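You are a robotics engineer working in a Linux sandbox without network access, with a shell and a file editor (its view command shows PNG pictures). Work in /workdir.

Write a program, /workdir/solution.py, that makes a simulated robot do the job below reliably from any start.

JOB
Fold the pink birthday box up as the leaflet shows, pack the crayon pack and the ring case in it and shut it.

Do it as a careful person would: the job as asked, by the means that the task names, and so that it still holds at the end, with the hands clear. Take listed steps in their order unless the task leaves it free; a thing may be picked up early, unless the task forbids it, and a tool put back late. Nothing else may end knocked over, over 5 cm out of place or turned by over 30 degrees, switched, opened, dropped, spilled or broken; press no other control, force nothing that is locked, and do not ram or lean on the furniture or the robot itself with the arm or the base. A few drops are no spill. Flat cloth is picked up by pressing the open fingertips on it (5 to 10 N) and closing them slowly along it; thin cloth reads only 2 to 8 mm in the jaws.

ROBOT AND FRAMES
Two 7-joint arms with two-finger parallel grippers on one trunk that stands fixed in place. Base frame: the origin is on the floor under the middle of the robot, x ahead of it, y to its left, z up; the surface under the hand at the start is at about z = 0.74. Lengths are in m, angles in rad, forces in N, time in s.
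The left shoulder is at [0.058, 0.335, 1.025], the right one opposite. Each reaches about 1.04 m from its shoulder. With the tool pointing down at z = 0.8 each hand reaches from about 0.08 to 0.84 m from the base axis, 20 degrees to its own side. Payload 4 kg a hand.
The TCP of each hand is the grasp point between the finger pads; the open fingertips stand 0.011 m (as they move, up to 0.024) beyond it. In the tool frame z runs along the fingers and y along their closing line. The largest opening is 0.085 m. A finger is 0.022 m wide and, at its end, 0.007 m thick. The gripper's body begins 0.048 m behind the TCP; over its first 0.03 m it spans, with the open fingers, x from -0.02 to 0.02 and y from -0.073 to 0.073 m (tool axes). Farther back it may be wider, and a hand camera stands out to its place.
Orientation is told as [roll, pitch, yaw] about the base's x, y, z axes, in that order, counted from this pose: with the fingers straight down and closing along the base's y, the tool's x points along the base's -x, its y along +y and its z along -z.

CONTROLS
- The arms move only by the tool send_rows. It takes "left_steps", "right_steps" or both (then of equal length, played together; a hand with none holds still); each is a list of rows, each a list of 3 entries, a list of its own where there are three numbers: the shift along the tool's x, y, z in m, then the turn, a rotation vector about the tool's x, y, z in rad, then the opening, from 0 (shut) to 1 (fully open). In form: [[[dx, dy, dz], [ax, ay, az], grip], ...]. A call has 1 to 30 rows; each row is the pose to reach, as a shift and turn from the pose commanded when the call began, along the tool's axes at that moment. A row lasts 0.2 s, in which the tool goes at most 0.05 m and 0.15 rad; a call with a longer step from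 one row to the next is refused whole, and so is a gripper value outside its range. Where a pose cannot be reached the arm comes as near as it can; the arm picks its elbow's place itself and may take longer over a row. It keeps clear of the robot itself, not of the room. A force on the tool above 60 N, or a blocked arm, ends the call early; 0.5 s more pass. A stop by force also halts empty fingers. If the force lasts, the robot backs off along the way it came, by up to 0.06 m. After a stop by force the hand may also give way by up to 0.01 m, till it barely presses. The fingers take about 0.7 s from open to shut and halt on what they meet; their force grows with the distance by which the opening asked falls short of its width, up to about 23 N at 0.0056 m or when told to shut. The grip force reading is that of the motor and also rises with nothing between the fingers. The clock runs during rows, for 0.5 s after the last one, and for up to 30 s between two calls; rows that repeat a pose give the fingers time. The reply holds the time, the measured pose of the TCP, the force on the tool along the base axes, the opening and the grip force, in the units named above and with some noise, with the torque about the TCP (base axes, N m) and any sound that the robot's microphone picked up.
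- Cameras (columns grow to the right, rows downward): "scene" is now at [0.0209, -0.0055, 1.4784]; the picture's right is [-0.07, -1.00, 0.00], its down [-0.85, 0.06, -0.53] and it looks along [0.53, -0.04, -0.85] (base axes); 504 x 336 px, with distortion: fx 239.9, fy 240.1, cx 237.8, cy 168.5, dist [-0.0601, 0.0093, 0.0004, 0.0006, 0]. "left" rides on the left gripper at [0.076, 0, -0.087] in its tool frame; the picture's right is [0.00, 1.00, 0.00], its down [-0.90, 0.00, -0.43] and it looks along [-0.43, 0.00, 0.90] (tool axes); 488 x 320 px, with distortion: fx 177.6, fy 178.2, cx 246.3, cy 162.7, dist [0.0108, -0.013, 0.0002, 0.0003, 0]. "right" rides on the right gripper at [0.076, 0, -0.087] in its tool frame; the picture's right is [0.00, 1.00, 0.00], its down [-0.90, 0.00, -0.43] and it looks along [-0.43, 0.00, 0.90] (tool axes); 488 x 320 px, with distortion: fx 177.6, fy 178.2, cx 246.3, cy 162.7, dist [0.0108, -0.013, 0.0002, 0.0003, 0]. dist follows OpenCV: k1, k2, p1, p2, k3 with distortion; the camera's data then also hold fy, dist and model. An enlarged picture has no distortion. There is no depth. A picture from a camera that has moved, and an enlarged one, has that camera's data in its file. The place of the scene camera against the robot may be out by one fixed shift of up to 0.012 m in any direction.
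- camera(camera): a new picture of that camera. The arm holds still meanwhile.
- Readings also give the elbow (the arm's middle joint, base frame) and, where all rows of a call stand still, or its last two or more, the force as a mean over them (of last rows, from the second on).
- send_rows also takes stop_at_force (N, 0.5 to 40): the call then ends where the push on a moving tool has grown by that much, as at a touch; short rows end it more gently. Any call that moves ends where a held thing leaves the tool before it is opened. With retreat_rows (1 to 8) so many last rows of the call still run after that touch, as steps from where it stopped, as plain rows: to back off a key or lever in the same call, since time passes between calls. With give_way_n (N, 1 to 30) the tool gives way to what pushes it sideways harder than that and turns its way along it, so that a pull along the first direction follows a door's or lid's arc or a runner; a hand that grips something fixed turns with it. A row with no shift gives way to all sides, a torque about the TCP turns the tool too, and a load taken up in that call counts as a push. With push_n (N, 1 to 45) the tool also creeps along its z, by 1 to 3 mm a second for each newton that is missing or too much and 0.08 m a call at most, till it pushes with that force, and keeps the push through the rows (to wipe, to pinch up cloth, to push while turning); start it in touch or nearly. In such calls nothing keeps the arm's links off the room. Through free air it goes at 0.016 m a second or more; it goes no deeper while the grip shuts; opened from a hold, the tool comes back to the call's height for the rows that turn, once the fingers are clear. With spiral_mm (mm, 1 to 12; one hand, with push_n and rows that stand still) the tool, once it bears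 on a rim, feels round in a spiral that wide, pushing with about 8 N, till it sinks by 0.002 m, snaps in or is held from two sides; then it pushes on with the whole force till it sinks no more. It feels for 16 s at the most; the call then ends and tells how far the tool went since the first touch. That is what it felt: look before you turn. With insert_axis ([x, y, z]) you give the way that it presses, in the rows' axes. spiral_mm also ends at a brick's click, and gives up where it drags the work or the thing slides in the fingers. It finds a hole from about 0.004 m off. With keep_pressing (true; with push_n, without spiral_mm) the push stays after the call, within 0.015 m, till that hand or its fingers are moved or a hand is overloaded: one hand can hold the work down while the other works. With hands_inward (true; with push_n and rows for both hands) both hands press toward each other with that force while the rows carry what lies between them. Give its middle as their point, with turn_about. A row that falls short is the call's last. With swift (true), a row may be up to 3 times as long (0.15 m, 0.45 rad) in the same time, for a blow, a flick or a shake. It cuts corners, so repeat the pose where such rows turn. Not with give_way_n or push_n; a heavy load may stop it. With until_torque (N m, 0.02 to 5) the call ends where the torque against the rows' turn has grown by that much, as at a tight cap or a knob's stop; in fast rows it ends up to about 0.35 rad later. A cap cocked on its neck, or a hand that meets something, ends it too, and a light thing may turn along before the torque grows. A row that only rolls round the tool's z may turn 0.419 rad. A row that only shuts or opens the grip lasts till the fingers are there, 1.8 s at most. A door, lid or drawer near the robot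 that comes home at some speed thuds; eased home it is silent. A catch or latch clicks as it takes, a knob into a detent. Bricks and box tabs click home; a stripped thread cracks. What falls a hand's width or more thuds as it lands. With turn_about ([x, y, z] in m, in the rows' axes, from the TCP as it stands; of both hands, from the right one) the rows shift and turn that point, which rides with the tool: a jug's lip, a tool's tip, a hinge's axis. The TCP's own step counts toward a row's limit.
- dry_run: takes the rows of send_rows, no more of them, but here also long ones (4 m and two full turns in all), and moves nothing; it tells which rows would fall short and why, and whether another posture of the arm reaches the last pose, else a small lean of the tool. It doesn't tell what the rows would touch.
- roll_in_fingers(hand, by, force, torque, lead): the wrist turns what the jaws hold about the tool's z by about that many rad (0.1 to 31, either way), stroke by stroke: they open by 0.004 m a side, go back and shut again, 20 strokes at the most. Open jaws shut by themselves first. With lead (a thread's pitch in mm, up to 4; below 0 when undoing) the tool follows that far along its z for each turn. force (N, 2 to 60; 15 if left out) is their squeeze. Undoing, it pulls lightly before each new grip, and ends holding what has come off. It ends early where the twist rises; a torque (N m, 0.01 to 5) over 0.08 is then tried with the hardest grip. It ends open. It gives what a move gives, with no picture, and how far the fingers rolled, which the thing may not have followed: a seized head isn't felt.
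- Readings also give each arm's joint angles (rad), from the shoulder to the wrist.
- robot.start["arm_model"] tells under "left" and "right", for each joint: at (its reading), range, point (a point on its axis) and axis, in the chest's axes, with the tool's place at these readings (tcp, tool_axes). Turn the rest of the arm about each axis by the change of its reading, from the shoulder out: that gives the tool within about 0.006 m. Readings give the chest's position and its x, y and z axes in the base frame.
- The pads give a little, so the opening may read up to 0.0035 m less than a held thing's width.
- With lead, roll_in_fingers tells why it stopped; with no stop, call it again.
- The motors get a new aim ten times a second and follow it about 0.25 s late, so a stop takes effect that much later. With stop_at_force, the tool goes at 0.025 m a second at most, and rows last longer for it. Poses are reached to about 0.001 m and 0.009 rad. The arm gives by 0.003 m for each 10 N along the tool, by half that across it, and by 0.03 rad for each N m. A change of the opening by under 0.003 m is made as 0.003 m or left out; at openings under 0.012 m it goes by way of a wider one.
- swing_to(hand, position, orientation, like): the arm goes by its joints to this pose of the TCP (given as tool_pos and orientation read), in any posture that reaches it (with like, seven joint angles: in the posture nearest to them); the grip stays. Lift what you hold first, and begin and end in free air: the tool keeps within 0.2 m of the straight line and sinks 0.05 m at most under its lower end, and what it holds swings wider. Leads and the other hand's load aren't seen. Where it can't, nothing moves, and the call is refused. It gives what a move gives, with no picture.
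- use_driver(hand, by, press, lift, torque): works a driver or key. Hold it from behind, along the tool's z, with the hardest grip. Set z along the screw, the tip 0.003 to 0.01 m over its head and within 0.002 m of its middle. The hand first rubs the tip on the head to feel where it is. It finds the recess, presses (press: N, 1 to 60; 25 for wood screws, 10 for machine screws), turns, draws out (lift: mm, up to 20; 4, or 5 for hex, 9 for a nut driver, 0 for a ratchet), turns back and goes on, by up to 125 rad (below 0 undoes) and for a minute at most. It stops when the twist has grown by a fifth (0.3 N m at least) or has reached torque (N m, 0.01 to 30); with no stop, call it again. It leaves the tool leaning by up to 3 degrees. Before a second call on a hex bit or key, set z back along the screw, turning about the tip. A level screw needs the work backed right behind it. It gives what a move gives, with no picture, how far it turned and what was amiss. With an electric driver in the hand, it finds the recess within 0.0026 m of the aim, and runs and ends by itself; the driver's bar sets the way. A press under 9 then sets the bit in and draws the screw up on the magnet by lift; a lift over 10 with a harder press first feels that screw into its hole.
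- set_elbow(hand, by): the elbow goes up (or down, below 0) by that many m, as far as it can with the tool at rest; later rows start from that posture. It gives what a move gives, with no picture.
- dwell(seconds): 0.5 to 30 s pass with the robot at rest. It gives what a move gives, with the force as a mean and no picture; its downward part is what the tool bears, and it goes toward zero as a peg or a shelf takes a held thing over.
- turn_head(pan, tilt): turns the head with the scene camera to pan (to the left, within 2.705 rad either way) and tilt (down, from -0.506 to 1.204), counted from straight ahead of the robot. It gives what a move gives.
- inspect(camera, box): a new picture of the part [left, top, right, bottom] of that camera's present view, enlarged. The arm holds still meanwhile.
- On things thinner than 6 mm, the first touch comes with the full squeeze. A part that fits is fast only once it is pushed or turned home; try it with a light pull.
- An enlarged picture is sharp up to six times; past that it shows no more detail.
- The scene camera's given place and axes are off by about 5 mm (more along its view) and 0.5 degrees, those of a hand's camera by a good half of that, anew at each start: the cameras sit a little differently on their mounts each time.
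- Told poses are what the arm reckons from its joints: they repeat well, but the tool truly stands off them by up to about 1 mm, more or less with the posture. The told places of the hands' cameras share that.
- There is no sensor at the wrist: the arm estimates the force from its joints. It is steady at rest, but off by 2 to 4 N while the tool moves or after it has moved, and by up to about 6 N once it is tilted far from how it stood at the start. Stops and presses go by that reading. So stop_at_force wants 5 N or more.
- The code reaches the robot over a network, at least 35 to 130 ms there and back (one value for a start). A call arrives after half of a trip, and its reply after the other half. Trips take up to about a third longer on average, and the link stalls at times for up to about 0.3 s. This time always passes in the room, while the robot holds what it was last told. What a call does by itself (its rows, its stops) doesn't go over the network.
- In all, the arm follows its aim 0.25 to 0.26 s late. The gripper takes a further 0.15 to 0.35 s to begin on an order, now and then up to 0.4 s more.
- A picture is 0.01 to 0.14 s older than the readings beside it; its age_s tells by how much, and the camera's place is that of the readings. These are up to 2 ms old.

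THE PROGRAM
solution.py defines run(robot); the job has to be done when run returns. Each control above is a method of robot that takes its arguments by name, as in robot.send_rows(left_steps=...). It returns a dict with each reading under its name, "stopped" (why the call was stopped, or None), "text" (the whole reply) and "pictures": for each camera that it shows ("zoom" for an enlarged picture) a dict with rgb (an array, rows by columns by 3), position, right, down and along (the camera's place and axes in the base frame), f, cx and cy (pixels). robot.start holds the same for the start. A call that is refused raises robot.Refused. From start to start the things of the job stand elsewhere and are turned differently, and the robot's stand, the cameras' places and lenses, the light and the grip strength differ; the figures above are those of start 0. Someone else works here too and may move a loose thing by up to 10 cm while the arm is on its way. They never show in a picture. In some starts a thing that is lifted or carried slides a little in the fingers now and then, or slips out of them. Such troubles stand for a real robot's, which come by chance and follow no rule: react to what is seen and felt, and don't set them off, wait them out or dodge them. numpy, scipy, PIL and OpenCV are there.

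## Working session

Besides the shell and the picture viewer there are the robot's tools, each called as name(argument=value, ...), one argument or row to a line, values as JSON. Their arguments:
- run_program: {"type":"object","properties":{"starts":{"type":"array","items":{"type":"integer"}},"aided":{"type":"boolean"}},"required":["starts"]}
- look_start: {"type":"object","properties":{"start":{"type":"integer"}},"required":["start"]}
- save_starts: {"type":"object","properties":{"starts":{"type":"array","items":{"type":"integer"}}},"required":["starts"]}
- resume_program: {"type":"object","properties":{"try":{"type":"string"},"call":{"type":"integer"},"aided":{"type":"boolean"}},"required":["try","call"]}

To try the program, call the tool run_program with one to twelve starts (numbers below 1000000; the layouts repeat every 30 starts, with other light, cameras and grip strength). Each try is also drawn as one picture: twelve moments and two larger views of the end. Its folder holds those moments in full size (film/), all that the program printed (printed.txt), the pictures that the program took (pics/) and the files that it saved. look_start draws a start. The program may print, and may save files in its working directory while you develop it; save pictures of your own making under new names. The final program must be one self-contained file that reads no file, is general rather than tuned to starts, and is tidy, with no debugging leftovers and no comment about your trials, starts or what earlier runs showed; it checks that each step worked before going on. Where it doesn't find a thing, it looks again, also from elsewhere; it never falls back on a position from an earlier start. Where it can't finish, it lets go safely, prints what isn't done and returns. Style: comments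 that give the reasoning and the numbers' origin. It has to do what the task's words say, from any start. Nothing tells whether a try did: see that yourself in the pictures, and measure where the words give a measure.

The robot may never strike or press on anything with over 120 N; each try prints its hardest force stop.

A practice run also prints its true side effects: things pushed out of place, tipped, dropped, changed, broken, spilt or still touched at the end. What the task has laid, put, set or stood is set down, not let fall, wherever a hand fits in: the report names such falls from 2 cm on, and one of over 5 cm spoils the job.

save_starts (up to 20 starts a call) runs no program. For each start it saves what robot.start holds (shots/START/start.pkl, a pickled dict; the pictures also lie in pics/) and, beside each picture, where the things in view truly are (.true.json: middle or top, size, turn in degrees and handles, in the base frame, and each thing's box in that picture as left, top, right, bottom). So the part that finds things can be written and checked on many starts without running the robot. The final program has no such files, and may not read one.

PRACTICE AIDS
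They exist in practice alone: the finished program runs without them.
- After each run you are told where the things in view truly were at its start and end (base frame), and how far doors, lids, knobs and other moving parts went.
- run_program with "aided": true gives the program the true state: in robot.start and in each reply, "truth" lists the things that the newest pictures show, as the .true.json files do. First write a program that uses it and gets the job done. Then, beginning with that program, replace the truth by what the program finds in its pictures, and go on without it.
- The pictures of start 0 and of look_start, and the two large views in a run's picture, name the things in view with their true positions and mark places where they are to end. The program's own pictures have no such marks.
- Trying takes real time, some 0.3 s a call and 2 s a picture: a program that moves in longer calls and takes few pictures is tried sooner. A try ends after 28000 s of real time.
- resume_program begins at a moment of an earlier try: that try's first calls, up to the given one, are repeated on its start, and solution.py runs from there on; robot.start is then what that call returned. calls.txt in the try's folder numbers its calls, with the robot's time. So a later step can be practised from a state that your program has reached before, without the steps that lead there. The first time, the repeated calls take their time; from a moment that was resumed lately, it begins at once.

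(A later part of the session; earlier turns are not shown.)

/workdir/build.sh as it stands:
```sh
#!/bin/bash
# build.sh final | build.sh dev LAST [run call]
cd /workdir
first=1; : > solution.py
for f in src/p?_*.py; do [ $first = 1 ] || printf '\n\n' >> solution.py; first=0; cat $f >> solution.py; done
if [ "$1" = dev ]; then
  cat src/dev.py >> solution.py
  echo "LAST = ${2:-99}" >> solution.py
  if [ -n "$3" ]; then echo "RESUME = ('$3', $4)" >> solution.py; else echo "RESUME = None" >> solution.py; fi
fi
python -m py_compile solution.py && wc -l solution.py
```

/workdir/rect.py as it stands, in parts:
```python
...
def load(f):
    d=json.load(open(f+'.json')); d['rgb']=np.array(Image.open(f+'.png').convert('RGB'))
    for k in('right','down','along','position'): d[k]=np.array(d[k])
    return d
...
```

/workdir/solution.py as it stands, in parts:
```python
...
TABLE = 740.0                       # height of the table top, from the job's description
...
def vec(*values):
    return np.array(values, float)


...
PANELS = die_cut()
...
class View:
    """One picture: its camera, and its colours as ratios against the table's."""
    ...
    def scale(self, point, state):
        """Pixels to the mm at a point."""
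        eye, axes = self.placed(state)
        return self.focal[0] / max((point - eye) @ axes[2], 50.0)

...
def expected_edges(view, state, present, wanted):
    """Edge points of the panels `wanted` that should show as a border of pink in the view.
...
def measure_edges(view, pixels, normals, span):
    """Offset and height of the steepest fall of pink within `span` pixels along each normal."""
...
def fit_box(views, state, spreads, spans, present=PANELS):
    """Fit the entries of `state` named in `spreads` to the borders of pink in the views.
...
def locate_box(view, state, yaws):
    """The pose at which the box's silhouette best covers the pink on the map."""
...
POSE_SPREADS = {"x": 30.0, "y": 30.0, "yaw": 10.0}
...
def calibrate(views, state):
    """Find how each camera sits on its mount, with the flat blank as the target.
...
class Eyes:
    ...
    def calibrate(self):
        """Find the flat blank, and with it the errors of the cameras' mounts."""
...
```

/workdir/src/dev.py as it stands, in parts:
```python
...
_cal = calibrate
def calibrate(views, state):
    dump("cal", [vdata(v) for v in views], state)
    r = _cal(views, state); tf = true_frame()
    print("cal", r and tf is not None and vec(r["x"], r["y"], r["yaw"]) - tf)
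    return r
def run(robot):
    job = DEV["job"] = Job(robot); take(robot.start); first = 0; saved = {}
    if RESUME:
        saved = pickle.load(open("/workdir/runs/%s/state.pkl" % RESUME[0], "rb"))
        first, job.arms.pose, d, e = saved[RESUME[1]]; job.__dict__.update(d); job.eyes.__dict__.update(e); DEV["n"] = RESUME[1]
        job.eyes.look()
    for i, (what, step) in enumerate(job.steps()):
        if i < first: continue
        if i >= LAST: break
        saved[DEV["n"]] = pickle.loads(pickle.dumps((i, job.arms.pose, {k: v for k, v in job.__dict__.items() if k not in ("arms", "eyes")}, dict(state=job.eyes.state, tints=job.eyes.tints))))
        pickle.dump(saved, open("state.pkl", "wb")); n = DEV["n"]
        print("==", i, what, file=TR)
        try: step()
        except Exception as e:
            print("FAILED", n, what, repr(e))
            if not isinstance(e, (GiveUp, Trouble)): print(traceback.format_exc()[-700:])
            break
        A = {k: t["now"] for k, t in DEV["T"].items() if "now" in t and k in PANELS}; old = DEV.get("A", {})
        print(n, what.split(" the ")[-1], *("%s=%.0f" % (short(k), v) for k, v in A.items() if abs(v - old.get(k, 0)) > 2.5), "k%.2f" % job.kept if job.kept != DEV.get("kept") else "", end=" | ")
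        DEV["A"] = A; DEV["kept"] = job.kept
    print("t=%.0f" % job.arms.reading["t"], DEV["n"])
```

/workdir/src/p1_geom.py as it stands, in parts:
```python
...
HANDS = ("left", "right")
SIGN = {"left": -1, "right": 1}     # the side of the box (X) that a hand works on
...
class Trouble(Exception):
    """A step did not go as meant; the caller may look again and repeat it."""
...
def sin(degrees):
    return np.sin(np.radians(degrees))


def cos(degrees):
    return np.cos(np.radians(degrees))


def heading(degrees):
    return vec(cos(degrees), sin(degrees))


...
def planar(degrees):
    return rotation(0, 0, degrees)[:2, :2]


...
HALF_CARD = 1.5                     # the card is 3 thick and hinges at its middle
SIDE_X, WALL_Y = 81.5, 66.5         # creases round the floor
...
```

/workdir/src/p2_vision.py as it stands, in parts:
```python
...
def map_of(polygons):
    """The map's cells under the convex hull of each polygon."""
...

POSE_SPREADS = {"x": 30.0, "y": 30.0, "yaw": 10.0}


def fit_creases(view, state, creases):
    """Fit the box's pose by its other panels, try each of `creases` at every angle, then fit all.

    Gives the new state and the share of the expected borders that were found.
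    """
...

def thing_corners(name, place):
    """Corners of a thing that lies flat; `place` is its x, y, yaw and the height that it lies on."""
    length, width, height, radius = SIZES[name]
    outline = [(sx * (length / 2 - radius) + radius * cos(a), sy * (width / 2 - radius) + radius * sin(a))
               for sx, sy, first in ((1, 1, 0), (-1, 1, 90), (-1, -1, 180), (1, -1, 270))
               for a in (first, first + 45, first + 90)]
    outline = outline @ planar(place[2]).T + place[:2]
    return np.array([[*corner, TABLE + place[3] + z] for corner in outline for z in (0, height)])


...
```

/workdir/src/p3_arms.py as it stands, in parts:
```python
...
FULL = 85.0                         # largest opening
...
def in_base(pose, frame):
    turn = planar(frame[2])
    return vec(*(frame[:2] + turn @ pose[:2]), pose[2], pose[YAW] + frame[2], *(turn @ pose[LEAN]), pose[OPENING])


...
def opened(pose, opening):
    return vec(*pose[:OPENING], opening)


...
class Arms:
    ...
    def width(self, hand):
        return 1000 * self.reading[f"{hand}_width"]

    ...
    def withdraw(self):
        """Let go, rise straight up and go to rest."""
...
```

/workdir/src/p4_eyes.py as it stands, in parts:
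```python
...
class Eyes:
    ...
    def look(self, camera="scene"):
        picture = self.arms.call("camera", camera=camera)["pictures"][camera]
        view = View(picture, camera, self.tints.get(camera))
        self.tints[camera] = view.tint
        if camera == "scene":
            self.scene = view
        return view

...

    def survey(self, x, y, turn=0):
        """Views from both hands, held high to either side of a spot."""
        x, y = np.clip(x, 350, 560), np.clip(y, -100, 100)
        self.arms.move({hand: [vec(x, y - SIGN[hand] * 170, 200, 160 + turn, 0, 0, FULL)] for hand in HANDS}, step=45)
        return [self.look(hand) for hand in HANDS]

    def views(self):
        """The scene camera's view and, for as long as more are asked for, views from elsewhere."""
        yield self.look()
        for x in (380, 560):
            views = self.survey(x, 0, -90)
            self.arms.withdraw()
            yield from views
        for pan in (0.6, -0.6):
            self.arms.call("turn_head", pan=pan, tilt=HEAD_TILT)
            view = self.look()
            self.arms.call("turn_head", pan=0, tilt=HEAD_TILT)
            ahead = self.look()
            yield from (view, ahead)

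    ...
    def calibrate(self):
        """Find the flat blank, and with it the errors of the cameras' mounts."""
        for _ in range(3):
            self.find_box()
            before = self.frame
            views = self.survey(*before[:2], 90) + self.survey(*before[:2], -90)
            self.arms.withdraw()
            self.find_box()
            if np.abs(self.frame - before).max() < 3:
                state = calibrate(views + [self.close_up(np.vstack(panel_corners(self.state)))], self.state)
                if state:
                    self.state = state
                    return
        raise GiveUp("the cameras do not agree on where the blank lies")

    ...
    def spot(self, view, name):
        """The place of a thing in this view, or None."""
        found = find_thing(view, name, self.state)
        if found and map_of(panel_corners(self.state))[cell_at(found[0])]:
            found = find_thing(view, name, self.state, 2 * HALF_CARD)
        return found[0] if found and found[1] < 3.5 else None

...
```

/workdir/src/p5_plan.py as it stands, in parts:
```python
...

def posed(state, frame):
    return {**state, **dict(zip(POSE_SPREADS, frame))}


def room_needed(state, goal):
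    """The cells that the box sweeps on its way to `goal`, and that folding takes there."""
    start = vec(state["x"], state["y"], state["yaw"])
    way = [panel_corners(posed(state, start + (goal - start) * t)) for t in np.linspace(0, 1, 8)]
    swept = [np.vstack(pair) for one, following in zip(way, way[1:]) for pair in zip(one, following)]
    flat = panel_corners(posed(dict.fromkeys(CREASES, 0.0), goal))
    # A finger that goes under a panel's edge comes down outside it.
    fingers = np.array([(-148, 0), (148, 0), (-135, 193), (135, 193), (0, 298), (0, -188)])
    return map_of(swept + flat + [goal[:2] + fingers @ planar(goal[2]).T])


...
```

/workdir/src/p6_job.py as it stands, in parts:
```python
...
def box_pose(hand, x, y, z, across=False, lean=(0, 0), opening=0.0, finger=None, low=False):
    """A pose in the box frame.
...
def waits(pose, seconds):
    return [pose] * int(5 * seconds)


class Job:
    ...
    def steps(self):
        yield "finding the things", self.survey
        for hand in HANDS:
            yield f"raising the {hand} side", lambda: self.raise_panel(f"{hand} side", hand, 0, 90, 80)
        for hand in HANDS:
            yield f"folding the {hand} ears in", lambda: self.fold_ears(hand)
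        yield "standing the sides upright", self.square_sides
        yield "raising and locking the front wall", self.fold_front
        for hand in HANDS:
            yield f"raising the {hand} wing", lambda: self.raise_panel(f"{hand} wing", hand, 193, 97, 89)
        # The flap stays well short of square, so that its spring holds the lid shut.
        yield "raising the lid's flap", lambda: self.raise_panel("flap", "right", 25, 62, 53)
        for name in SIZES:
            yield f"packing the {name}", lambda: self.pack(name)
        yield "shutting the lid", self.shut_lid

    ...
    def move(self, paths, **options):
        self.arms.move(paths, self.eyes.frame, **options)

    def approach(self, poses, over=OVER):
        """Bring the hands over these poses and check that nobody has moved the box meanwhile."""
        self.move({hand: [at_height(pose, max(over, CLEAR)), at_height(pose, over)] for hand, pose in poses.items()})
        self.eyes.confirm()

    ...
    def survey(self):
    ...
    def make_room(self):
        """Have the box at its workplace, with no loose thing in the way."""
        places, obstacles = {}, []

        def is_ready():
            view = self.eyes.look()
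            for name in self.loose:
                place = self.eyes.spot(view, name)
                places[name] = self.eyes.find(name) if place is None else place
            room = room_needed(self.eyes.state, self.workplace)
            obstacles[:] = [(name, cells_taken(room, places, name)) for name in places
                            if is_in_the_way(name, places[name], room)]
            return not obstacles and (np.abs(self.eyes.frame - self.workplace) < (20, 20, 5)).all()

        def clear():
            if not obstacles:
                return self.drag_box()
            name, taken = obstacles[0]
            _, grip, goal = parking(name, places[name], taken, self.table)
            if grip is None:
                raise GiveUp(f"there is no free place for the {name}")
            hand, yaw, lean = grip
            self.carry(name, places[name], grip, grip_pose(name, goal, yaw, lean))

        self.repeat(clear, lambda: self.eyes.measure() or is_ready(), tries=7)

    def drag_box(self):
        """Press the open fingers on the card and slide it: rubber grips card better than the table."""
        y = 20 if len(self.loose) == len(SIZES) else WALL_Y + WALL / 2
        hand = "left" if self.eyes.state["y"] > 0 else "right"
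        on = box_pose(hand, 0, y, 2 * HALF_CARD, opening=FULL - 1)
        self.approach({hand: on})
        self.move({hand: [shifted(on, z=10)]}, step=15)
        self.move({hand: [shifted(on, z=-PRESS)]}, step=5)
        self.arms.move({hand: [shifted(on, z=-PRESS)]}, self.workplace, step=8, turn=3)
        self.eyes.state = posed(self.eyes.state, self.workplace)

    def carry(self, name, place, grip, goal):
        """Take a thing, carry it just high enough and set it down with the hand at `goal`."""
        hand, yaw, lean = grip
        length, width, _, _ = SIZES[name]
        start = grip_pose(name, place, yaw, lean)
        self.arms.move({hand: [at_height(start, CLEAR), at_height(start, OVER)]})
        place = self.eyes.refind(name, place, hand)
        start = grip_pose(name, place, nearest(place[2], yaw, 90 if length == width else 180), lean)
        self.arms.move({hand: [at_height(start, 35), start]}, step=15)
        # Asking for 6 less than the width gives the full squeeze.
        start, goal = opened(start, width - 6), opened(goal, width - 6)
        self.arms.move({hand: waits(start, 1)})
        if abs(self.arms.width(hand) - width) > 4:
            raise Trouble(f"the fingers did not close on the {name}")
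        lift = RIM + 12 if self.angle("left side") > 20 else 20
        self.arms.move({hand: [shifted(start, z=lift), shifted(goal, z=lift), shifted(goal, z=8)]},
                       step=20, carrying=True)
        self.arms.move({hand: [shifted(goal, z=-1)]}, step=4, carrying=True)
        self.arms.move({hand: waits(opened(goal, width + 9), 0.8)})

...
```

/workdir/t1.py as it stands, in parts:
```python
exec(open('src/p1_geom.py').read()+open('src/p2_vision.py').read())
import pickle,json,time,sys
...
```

View /workdir/runs/043_start21/film.png

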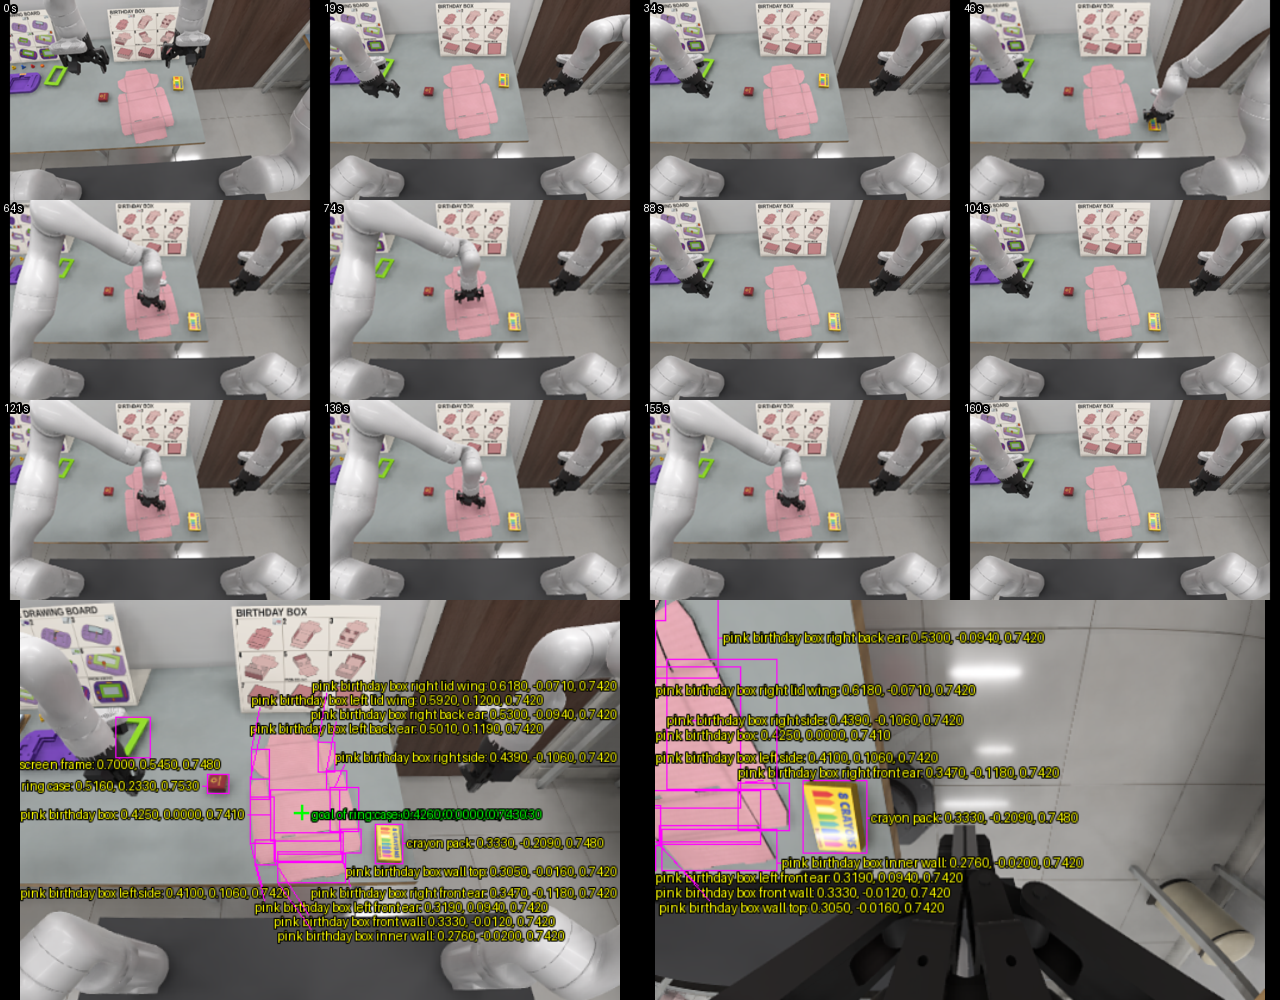

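```bash
cd /workdir; ./build.sh final; ls runs/043_start*/cal_*; cat > t4.py <<'E'
import sys,pickle,glob,numpy as np,cv2
from solution import *
import solution as S
np.set_printoptions(precision=1,suppress=True,linewidth=200)
for f in sys.argv[1:]:
    (vs,state),T,n=pickle.load(open(f,'rb'))
    b=T['box']; tf=vec(b['centre'][0]*1000,b['centre'][1]*1000,b['yaw'])
    views=[View(v['picture'],v['camera'],v['tint']) for v in vs]
    print(f,tf, vec(state['x'],state['y'],state['yaw'])-tf)
    for view in views:
        guess = locate_box(view, state, state["yaw"] + np.arange(-4, 5, 2))
        g0=vec(guess['x'],guess['y'],guess['yaw'])-tf
        guess, (share,) = fit_box([view], guess, POSE_SPREADS, (10, 6, 4, 4))
        print('  ',view.camera,g0,vec(guess['x'],guess['y'],guess['yaw'])-tf,round(share,2),view.tint)
    r=calibrate(views,state)
    if r: print('  ->',vec(r['x'],r['y'],r['yaw'])-tf,{c:vec(*[r.get((c,i),0) for i in range(6)]) for c in ('scene','left','right')})
    im=[cv2.resize(v.rgb,(488,320)) for v in views]
    cv2.imwrite('v/cal.png',np.vstack([np.hstack(im[:2]),np.hstack(im[2:4])])[...,::-1])
E
python t4.py runs/043_start21/cal_* runs/043_start14/cal_* runs/043_start2/cal_* $(ls runs/043_start6/cal_* | head -1); python - <<'E'
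import json
for t in json.load(open('/workdir/shots/6/pics/000_scene.true.json')) if True else []:
    print(str(t)[:200])
E
```

```text
1428 solution.py
runs/043_start14/cal_014.pkl
runs/043_start2/cal_014.pkl
runs/043_start21/cal_014.pkl
runs/043_start6/cal_014.pkl
runs/043_start6/cal_025.pkl
runs/043_start6/cal_036.pkl
runs/043_start21/cal_014.pkl [436.  11. -81.] [-0.8  2.6  0.6]
   left [-0.8  6.6  0.6] [0.2 5.8 0.1] 0.35 [-0.1  0. ]
   right [-4.8  2.6 -1.4] [-2.1  4.7 -0.1] 0.56 [-0.  0.]
   left [-0.8  2.6  0.6] [-4.3  1.4  0.1] 0.61 [-0.1  0. ]
   right [-0.8  2.6  0.6] [-2.5 -1.1  0.7] 0.23 [-0.  0.]
   scene [-0.8  2.6  0.6] [-0.8  2.   0.7] 0.51 [-0.1  0. ]
  -> [0.1 2.8 0.1] {'scene': array([ -2.5, -10.4,   4.5,   0.6,  -0.1,  -0.7]), 'left': array([-0.2,  1.8, -5.8,  0.2, -0.1,  0.1]), 'right': array([-0.2, -0.7,  7. ,  0.1,  0.1,  0.1])}
runs/043_start14/cal_014.pkl [540. -32. -97.] [12.5 -6.8  0.3]
   left [ 4.5 -2.8  0.3] [ 4.5 -0.6  0.5] 0.71 [-0.1  0. ]
   right [-7.5  1.2  0.3] [-7.2  1.9 -0.1] 0.56 [-0.1 -0. ]
   left [0.5 1.2 0.3] [-0.3  0.5  0.5] 0.67 [-0.1  0. ]
   right [4.5 1.2 0.3] [ 7.5 -1.3  0.5] 0.32 [-0.1 -0. ]
   scene [ 8.5 -6.8  0.3] [10.2 -7.8  0.3] 0.38 [-0.1  0. ]
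  -> [ 0.2 -0.5  0.4] {'scene': array([-5. , -9.8,  5.5,  0.9,  0.1,  0.2]), 'left': array([-0.4,  0.1,  2.2, -0. ,  0.3, -0.1]), 'right': array([ 0.5, -2.1,  8.7,  0. , -0.4,  0.3])}
runs/043_start2/cal_014.pkl [ 524.   -5. -149.] [ 2.8 -1.3 -0. ]
   left [-1.2  2.7 -0. ] [-2.2  3.2 -0.4] 0.76 [-0. -0.]
   right [ 2.8 -5.3 -0. ] [ 4.8 -5.2 -0.4] 0.8 [-0.1 -0. ]
   left [-1.2  2.7 -0. ] [-0.2  0.4 -0.4] 0.69 [-0. -0.]
   right [-1.2  2.7 -0. ] [-3.5  2.6 -0.2] 0.83 [-0.1 -0. ]
   scene [ 2.8 -1.3 -0. ] [ 1.3 -2.5 -0. ] 0.56 [-0.  -0.1]
  -> [ 0.7 -0.9 -0.3] {'scene': array([ 1.2, -3.8,  8.7,  0.2,  0.1, -0.2]), 'left': array([ 5. ,  2.5,  1.2, -0. ,  0.2,  0.2]), 'right': array([-2.4, -1.6, -2.2,  0. ,  0.4,  0.1])}
runs/043_start6/cal_014.pkl [440. -36. -54.] [-0.9  2.4 -0.6]
   left [-0.9  2.4 -0.6] [-1.2  3.5 -0.7] 0.87 [-0.1  0. ]
   right [-0.9 -5.6 -2.6] [ 1.7 -1.9 -0.9] 0.51 [-0.1 -0. ]
   left [-0.9  2.4 -0.6] [-1.6 -0.3 -0.4] 0.79 [-0.1  0. ]
   right [-0.9  2.4 -0.6] [-2.  -0.1 -0.4] 0.36 [-0.1 -0. ]
   scene [-4.9 -1.6 -0.6] [-3.   0.4 -0.6] 0.39 [-0.  0.]
time_s
things
```

View /workdir/v/cal.png

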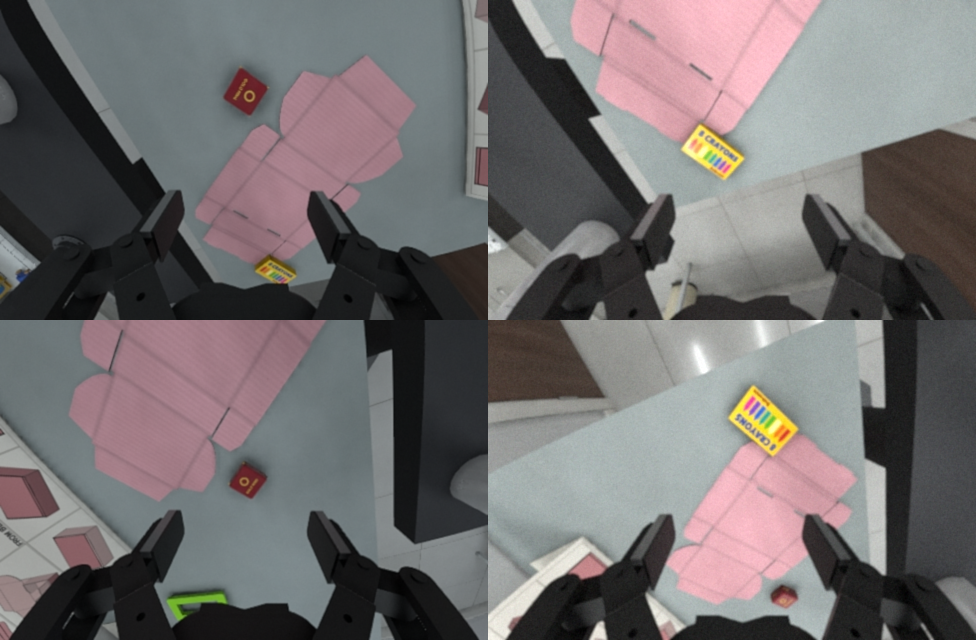

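```bash
cd /workdir; cat > t5.py <<'E'
import sys,pickle,glob,numpy as np,cv2
import solution as S
from solution import *
np.set_printoptions(precision=1,suppress=True,linewidth=200)
def overlay(view,state,z=2):
    im=cv2.resize(view.rgb,None,fx=z,fy=z,interpolation=cv2.INTER_CUBIC).copy()
    ch,px,nm=expected_edges(view,state,PANELS,PANELS)
    sc=view.scale(vec(state['x'],state['y'],TABLE),state)
    off,h=measure_edges(view,px,nm,max(2*sc,1.5))
    for p,n,o,hh in zip(px,nm,off,h):
        ok=hh>0.2 and abs(o/sc)<max(1.5,1/sc)
        q=(p+0.5)*z-0.5
        cv2.circle(im,tuple(np.round(q).astype(int)),1,(0,200,0) if ok else ((255,0,0) if hh>0.2 else (0,0,255)),-1)
    return im,np.median(off[h>0.2])/sc,np.median(h)
if __name__=='__main__':
    _f=S.fit_box
    last={}
    def fb(views,*a,**k):
        r=_f(views,*a,**k); last['r']=r; last['v']=views; return r
    S.fit_box=fb
    (vs,state),T,n=pickle.load(open(sys.argv[1],'rb'))
    b=T['box']; tf=vec(b['centre'][0]*1000,b['centre'][1]*1000,b['yaw'])
    views=[View(v['picture'],v['camera'],v['tint']) for v in vs]
    calibrate(views,state); r,sh=last['r']
    print(np.round(sh,2).tolist(),vec(r['x'],r['y'],r['yaw'])-tf,{c:vec(*[r.get((c,i),0) for i in range(6)]) for c in ('scene','left','right')})
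    ims=[]
    for v in views:
        im,b,h=overlay(v,r); print(v.camera,round(b,2),round(h,2)); ims.append(im)
    a=ims[3]; b=ims[4]; H=max(a.shape[0],b.shape[0])
    pad=lambda im:np.pad(im,((0,H-im.shape[0]),(0,0),(0,0)))
    cv2.imwrite('v/cal.png',np.hstack([pad(a)[:,300:],pad(b)])[...,::-1])
E
python t5.py runs/043_start21/cal_014.pkl; python t5.py runs/043_start6/cal_014.pkl; python - <<'E'
import json
for t in json.load(open('/workdir/shots/6/pics/000_scene.true.json'))['things']:
    if 'pink' not in t['name']: print(str(t)[:200])
E
```

```text
[0.86, 0.77, 0.76, 0.64] [0.1 2.8 0.1] {'scene': array([ -2.5, -10.4,   4.5,   0.6,  -0.1,  -0.7]), 'left': array([-0.2,  1.8, -5.8,  0.2, -0.1,  0.1]), 'right': array([-0.2, -0.7,  7. ,  0.1,  0.1,  0.1])}
left -0.03 0.64
right -0.09 0.67
left -0.18 0.64
right 0.76 0.64
scene -0.03 0.68
[0.82, 0.11, 0.75, 0.76, 0.69] [0.5 1.  0.2] {'scene': array([-0.9, -6.1, 12.6,  0.2,  0.1,  0.7]), 'left': array([ 1.2,  1.1,  0.7,  0.1, -0. ,  0.7]), 'right': array([-2.1,  2. ,  5.9, -0. , -0.1,  0.3])}
left 0.14 0.68
right 2.42 0.53
left 0.04 0.67
right 0.21 0.61
scene -0.03 0.73
{'name': 'crayon pack', 'centre': [0.387, -0.228, 0.748], 'size': [0.092, 0.055, 0.017], 'yaw': -59.0, 'tilt': 0, 'foot_top_z': [0.74, 0.757], 'box': [282, 162, 317, 193]}
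{'name': 'ring case', 'centre': [0.456, 0.19, 0.753], 'size': [0.05, 0.05, 0.026], 'yaw': -143.0, 'tilt': 0, 'foot_top_z': [0.74, 0.766], 'box': [150, 156, 173, 178]}
```

View /workdir/v/cal.png

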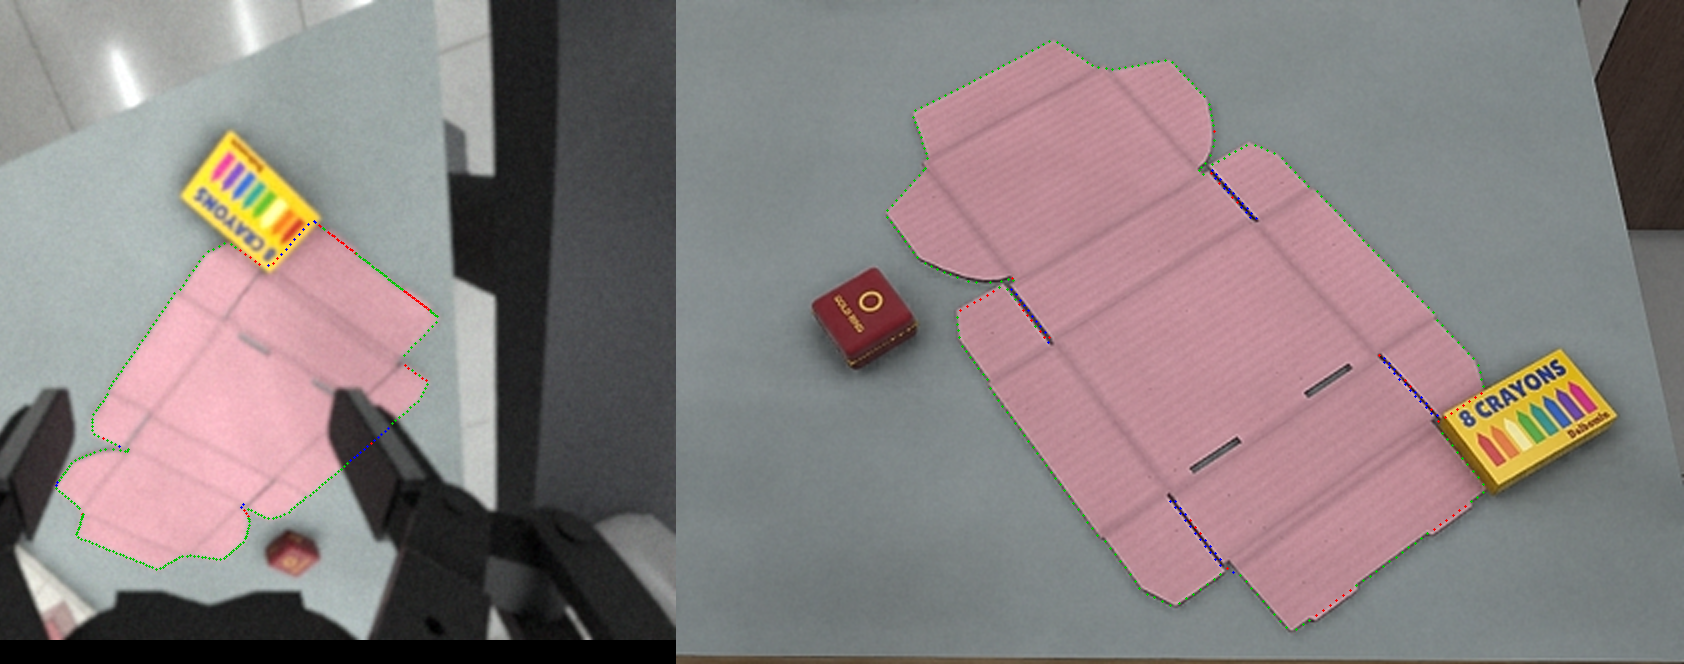

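```bash
cd /workdir; cat > t6.py <<'E'
import sys,pickle
from solution import *
np.set_printoptions(precision=1,suppress=True,linewidth=200)
for f in sys.argv[1:]:
    (vs,state),T,n=pickle.load(open(f,'rb'))
    b=T['box']; tf=vec(b['centre'][0]*1000,b['centre'][1]*1000,b['yaw'])
    views=[View(v['picture'],v['camera'],v['tint']) for v in vs]
    print(f)
    for v in views[:4]:
        st={**state,'x':tf[0],'y':tf[1],'yaw':tf[2]}
        r,sh=fit_box([v],st,{(v.camera,i):s for i,s in enumerate([5,5,8,.6,.6,.6])},(10,8,5,4,3,2,2))
        print(' ',v.camera,v.centre,vec(*[r[v.camera,i] for i in range(6)]),np.round(sh,2),v.focal,v.middle,v.dist)
E
python t6.py runs/043_start21/cal_014.pkl runs/043_start6/cal_014.pkl runs/043_start6/cal_025.pkl; sed -n 1,12p runs/043_start6/calls.txt | cut -c1-200; cat runs/043_start6/pics/00[67]*json | head -c 1500
```

```text
runs/043_start21/cal_014.pkl
  left [ 461.8  255.5 1037.6] [-0.6  4.2 -4.1  0.2 -0.3  0. ] [0.9] [177.6 178.2] [246.3 162.7] [ 0. -0.  0.  0.  0.]
  right [ 461.3  -84.3 1037. ] [1.9 1.7 9.1 0.  0.3 0.1] [0.8] [177.6 178.2] [246.3 162.7] [ 0. -0.  0.  0.  0.]
  left [ 409.3  113.  1037.5] [ 0.6 -0.  -5.1 -0.   0.2  0.1] [0.8] [177.6 178.2] [246.3 162.7] [ 0. -0.  0.  0.  0.]
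  right [ 408.8 -228.9 1037.6] [-0.1  1.8  8.6 -0.  -0.2 -0.1] [0.7] [177.6 178.2] [246.3 162.7] [ 0. -0.  0.  0.  0.]
runs/043_start6/cal_014.pkl
  left [ 463.8  208.  1037.9] [ 1.1  3.1  1.4 -0.  -0.1  0.7] [0.9] [177.6 178.2] [246.3 162.7] [ 0. -0.  0.  0.  0.]
  right [ 465.7 -131.4 1037. ] [-2.4 -1.5  3.5  0.1  0.1  0.2] [0.5] [177.6 178.2] [246.3 162.7] [ 0. -0.  0.  0.  0.]
  left [ 412.3   66.  1037.5] [-0.1 -1.3 -2.5  0.3 -0.3  0.5] [0.8] [177.6 178.2] [246.3 162.7] [ 0. -0.  0.  0.  0.]
  right [ 413.6 -276.3 1037.6] [-1.3  1.1  5.8 -0.  -0.1  0.1] [0.8] [177.6 178.2] [246.3 162.7] [ 0. -0.  0.  0.  0.]
runs/043_start6/cal_025.pkl
  left [ 464.4  207.7 1037.8] [ 0.7  3.6  1.1 -0.1 -0.1  0.7] [0.9] [177.6 178.2] [246.3 162.7] [ 0. -0.  0.  0.  0.]
  right [ 465.4 -131.9 1036.8] [-2.3 -1.3  3.6 -0.1  0.1  0.2] [0.5] [177.6 178.2] [246.3 162.7] [ 0. -0.  0.  0.  0.]
  left [ 412.3   65.3 1037.6] [ 0.1 -0.8 -2.2  0.3 -0.3  0.6] [0.8] [177.6 178.2] [246.3 162.7] [ 0. -0.  0.  0.  0.]
  right [ 414.3 -275.8 1037.7] [-1.6  0.5  6.1  0.1 -0.1  0.1] [0.8] [177.6 178.2] [246.3 162.7] [ 0. -0.  0.  0.  0.]
1 1.1 s turn_head
2 10.1 s swing_to
3 19.0 s swing_to
4 19.1 s camera
5 22.0 s send_rows
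6 22.1 s camera
7 22.1 s camera
8 27.5 s send_rows
9 27.6 s camera
10 27.7 s camera
11 28.4 s send_rows
12 32.1 s send_rows
{"position": [0.0197, -0.0001, 1.4771], "right": [-0.001, -1.0, 0.0], "down": [-0.8579, 0.0008, -0.5139], "along": [0.5139, -0.0005, -0.8579], "f": 269.1, "cx": 237.8, "cy": 168.5, "fy": 269.3, "dist": [-0.0601, 0.0093, 0.0004, 0.0006, 0], "model": "radial", "age_s": 0.03}
```

```bash
cd /workdir; python - <<'E'
import re
def sub(path, old, new):
    s=open(path).read(); assert s.count(old)==1,(path,old[:50],s.count(old)); open(path,'w').write(s.replace(old,new))
s=open('src/p2_vision.py').read()
a=s.index('def calibrate(views, state):'); b=s.index('def thing_corners')
s=s[:a]+'''def calibrate(views, state):
    """Find how each camera sits on its mount, with the flat blank as the target.

    A hand camera's error turns with its hand, so views from two opposite headings fix
    the blank in the arms' frame; the blank in turn fixes the scene camera.
    Gives the new state, or None if no hand camera saw the blank from both headings.
    """
    def is_enough(good):
        cameras = [view.camera for view in good]
        return "scene" in cameras and max(cameras.count(hand) for hand in HANDS) == 2

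    guesses = {}
    for view in views:
        guess = locate_box(view, state, state["yaw"] + np.arange(-4, 5, 2))
        guess, (share,) = fit_box([view], guess, {**POSE_SPREADS, (view.camera, 2): 10}, (10, 8, 6, 4, 4))
        if share > 0.25 and np.hypot(guess["x"] - state["x"], guess["y"] - state["y"]) < 40:
            guesses[view] = vec(guess["x"], guess["y"], guess["yaw"])
    if not is_enough(guesses):
        return None
    pose = np.mean([guess for view, guess in guesses.items() if view.camera != "scene"], axis=0)
    state, spreads = posed(state, pose), dict(POSE_SPREADS)
    for view, guess in guesses.items():
        # The told errors: some 5 + 12 mm and 0.5 degrees for the scene camera, less for a hand's.
        errors = [20, 20, 20, 1, 1, 1] if view.camera == "scene" else [3, 3, 6, 0.35, 0.35, 0.35]
        spreads.update({(view.camera, i): error for i, error in enumerate(errors)})
        if view.camera == "scene":
            state.update({("scene", i): shift for i, shift in enumerate(view.axes[:, :2] @ (pose - guess)[:2])})
    state, shares = fit_box(list(guesses), state, spreads, (10, 8, 5, 4, 3, 2, 2))
    return state if is_enough(view for view, share in zip(guesses, shares) if share > 0.3) else None


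'''+s[b:]
s=s.replace('''POSE_SPREADS = {"x": 30.0, "y": 30.0, "yaw": 10.0}

''','''POSE_SPREADS = {"x": 30.0, "y": 30.0, "yaw": 10.0}


def posed(state, frame):
    return {**state, **dict(zip(POSE_SPREADS, frame))}

''')
open('src/p2_vision.py','w').write(s)
sub('src/p5_plan.py','''def posed(state, frame):
    return {**state, **dict(zip(POSE_SPREADS, frame))}


''','')
sub('src/p5_plan.py','''    return map_of(swept + flat + [goal[:2] + fingers @ planar(goal[2]).T])''',
'''    return map_of(swept + flat + [goal[:2] + fingers @ planar(goal[2]).T, start[:2] + fingers[:2] @ planar(start[2]).T])''')
sub('src/p4_eyes.py','''    def survey(self, x, y, turn=0):
        """Views from both hands, held high to either side of a spot."""
        x, y = np.clip(x, 350, 560), np.clip(y, -100, 100)
        self.arms.move({hand: [vec(x, y - SIGN[hand] * 170, 200, 160 + turn, 0, 0, FULL)] for hand in HANDS}, step=45)
        return [self.look(hand) for hand in HANDS]
''','''    def survey(self, hand, x, y, yaws):
        """Views from a hand, held high over a spot or as near to it as it reaches."""
        x, y = np.clip(x, 350, 560), SIGN[hand] * min(SIGN[hand] * y, 45)
        views = []
        for yaw in yaws:
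            self.arms.move({hand: [vec(x, y, 180, yaw, 0, 0, 0)]}, step=45)
            self.arms.move({hand: [self.arms.pose[hand]]})
            views.append(self.look(hand))
        self.arms.withdraw()
        return views
''')
sub('src/p4_eyes.py','''        for x in (380, 560):
            views = self.survey(x, 0, -90)
            self.arms.withdraw()
            yield from views
''','''        for hand in HANDS:
            yield from self.survey(hand, 480, -SIGN[hand] * 170, (250, 70))
''')
sub('src/p4_eyes.py','''            views = self.survey(*before[:2], 90) + self.survey(*before[:2], -90)
            self.arms.withdraw()
''','''            # The blank's length lies along the pictures' width, as far as the wrists turn.
            middle, yaw = before[:2] + 55 * heading(before[2] + 90), np.clip(before[2] + 180, 25, 85)
            views = [view for hand in HANDS for view in self.survey(hand, *middle, (yaw + 180, yaw))]
''')
sub('src/p6_job.py','''        for hand in HANDS:
            yield f"raising the {hand} side"''','''        # The first side is raised where the blank lies, so it is the one nearer the robot.
        for hand in HANDS if self.eyes.state["yaw"] > -90 else HANDS[::-1]:
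            yield f"raising the {hand} side"''')
s=open('src/p6_job.py').read()
a=s.index('    def drag_box(self):'); b=s.index('    def carry(self')
s=s[:a]+'''    def standing_side(self):
        """The hand whose side of the box stands best for a handle, or None."""
        hand = min(HANDS, key=lambda hand: abs(self.angle(f"{hand} side") - 90))
        return hand if self.angle(f"{hand} side") > 60 else None

    def shift_box(self):
        """Pinch a side that stands, above the things in the box, and slide the box to its workplace."""
        hand, start = self.standing_side(), self.eyes.frame
        s, angle = SIGN[hand], self.angle(f"{hand} side")
        astride = box_pose(hand, s * (SIDE_X + 33 * cos(angle)), 0, HALF_CARD + 33 * sin(angle),
                           lean=(s * (90 - angle), 0), opening=36)
        pinch = opened(astride, 0)
        self.approach({hand: astride})
        self.move({hand: [astride] + waits(pinch, 1)}, step=12)
        if not 1.2 < self.arms.width(hand) < 6:
            raise Trouble("the fingers did not close on the box's side")
        self.arms.move({hand: [in_base(pinch, start + (self.workplace - start) * t) for t in np.linspace(0, 1, 8)]},
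                       step=12, turn=4)
        self.eyes.state = posed(self.eyes.state, self.workplace)
        self.move({hand: waits(astride, 1)})

'''+s[b:]
s=s.replace('return self.drag_box()','return self.shift_box()')
s=s.replace('''            return not obstacles and (np.abs(self.eyes.frame - self.workplace) < (20, 20, 5)).all()''',
'''            is_there = (np.abs(self.eyes.frame - self.workplace) < (20, 20, 5)).all()
            return not obstacles and (is_there or not self.standing_side())''')
s=s.replace('"""Have the box at its workplace, with no loose thing in the way."""','"""Have no loose thing in the way, and the box at its workplace once it has a side to take it by."""')
open('src/p6_job.py','w').write(s)
E
grep -n "tilt\|truth" src/dev.py | head -3; ./build.sh dev 7
```

```text
11:    for t in rep.get("truth") or []: DEV["T"][tname(t["name"])] = dict(t, n=DEV["n"])
30:            v = vec(*vec(*t["centre"]) * 1000, t["yaw"], t.get("tilt", 0)); old = DEV["seen"].get(k)
1534 solution.py
```

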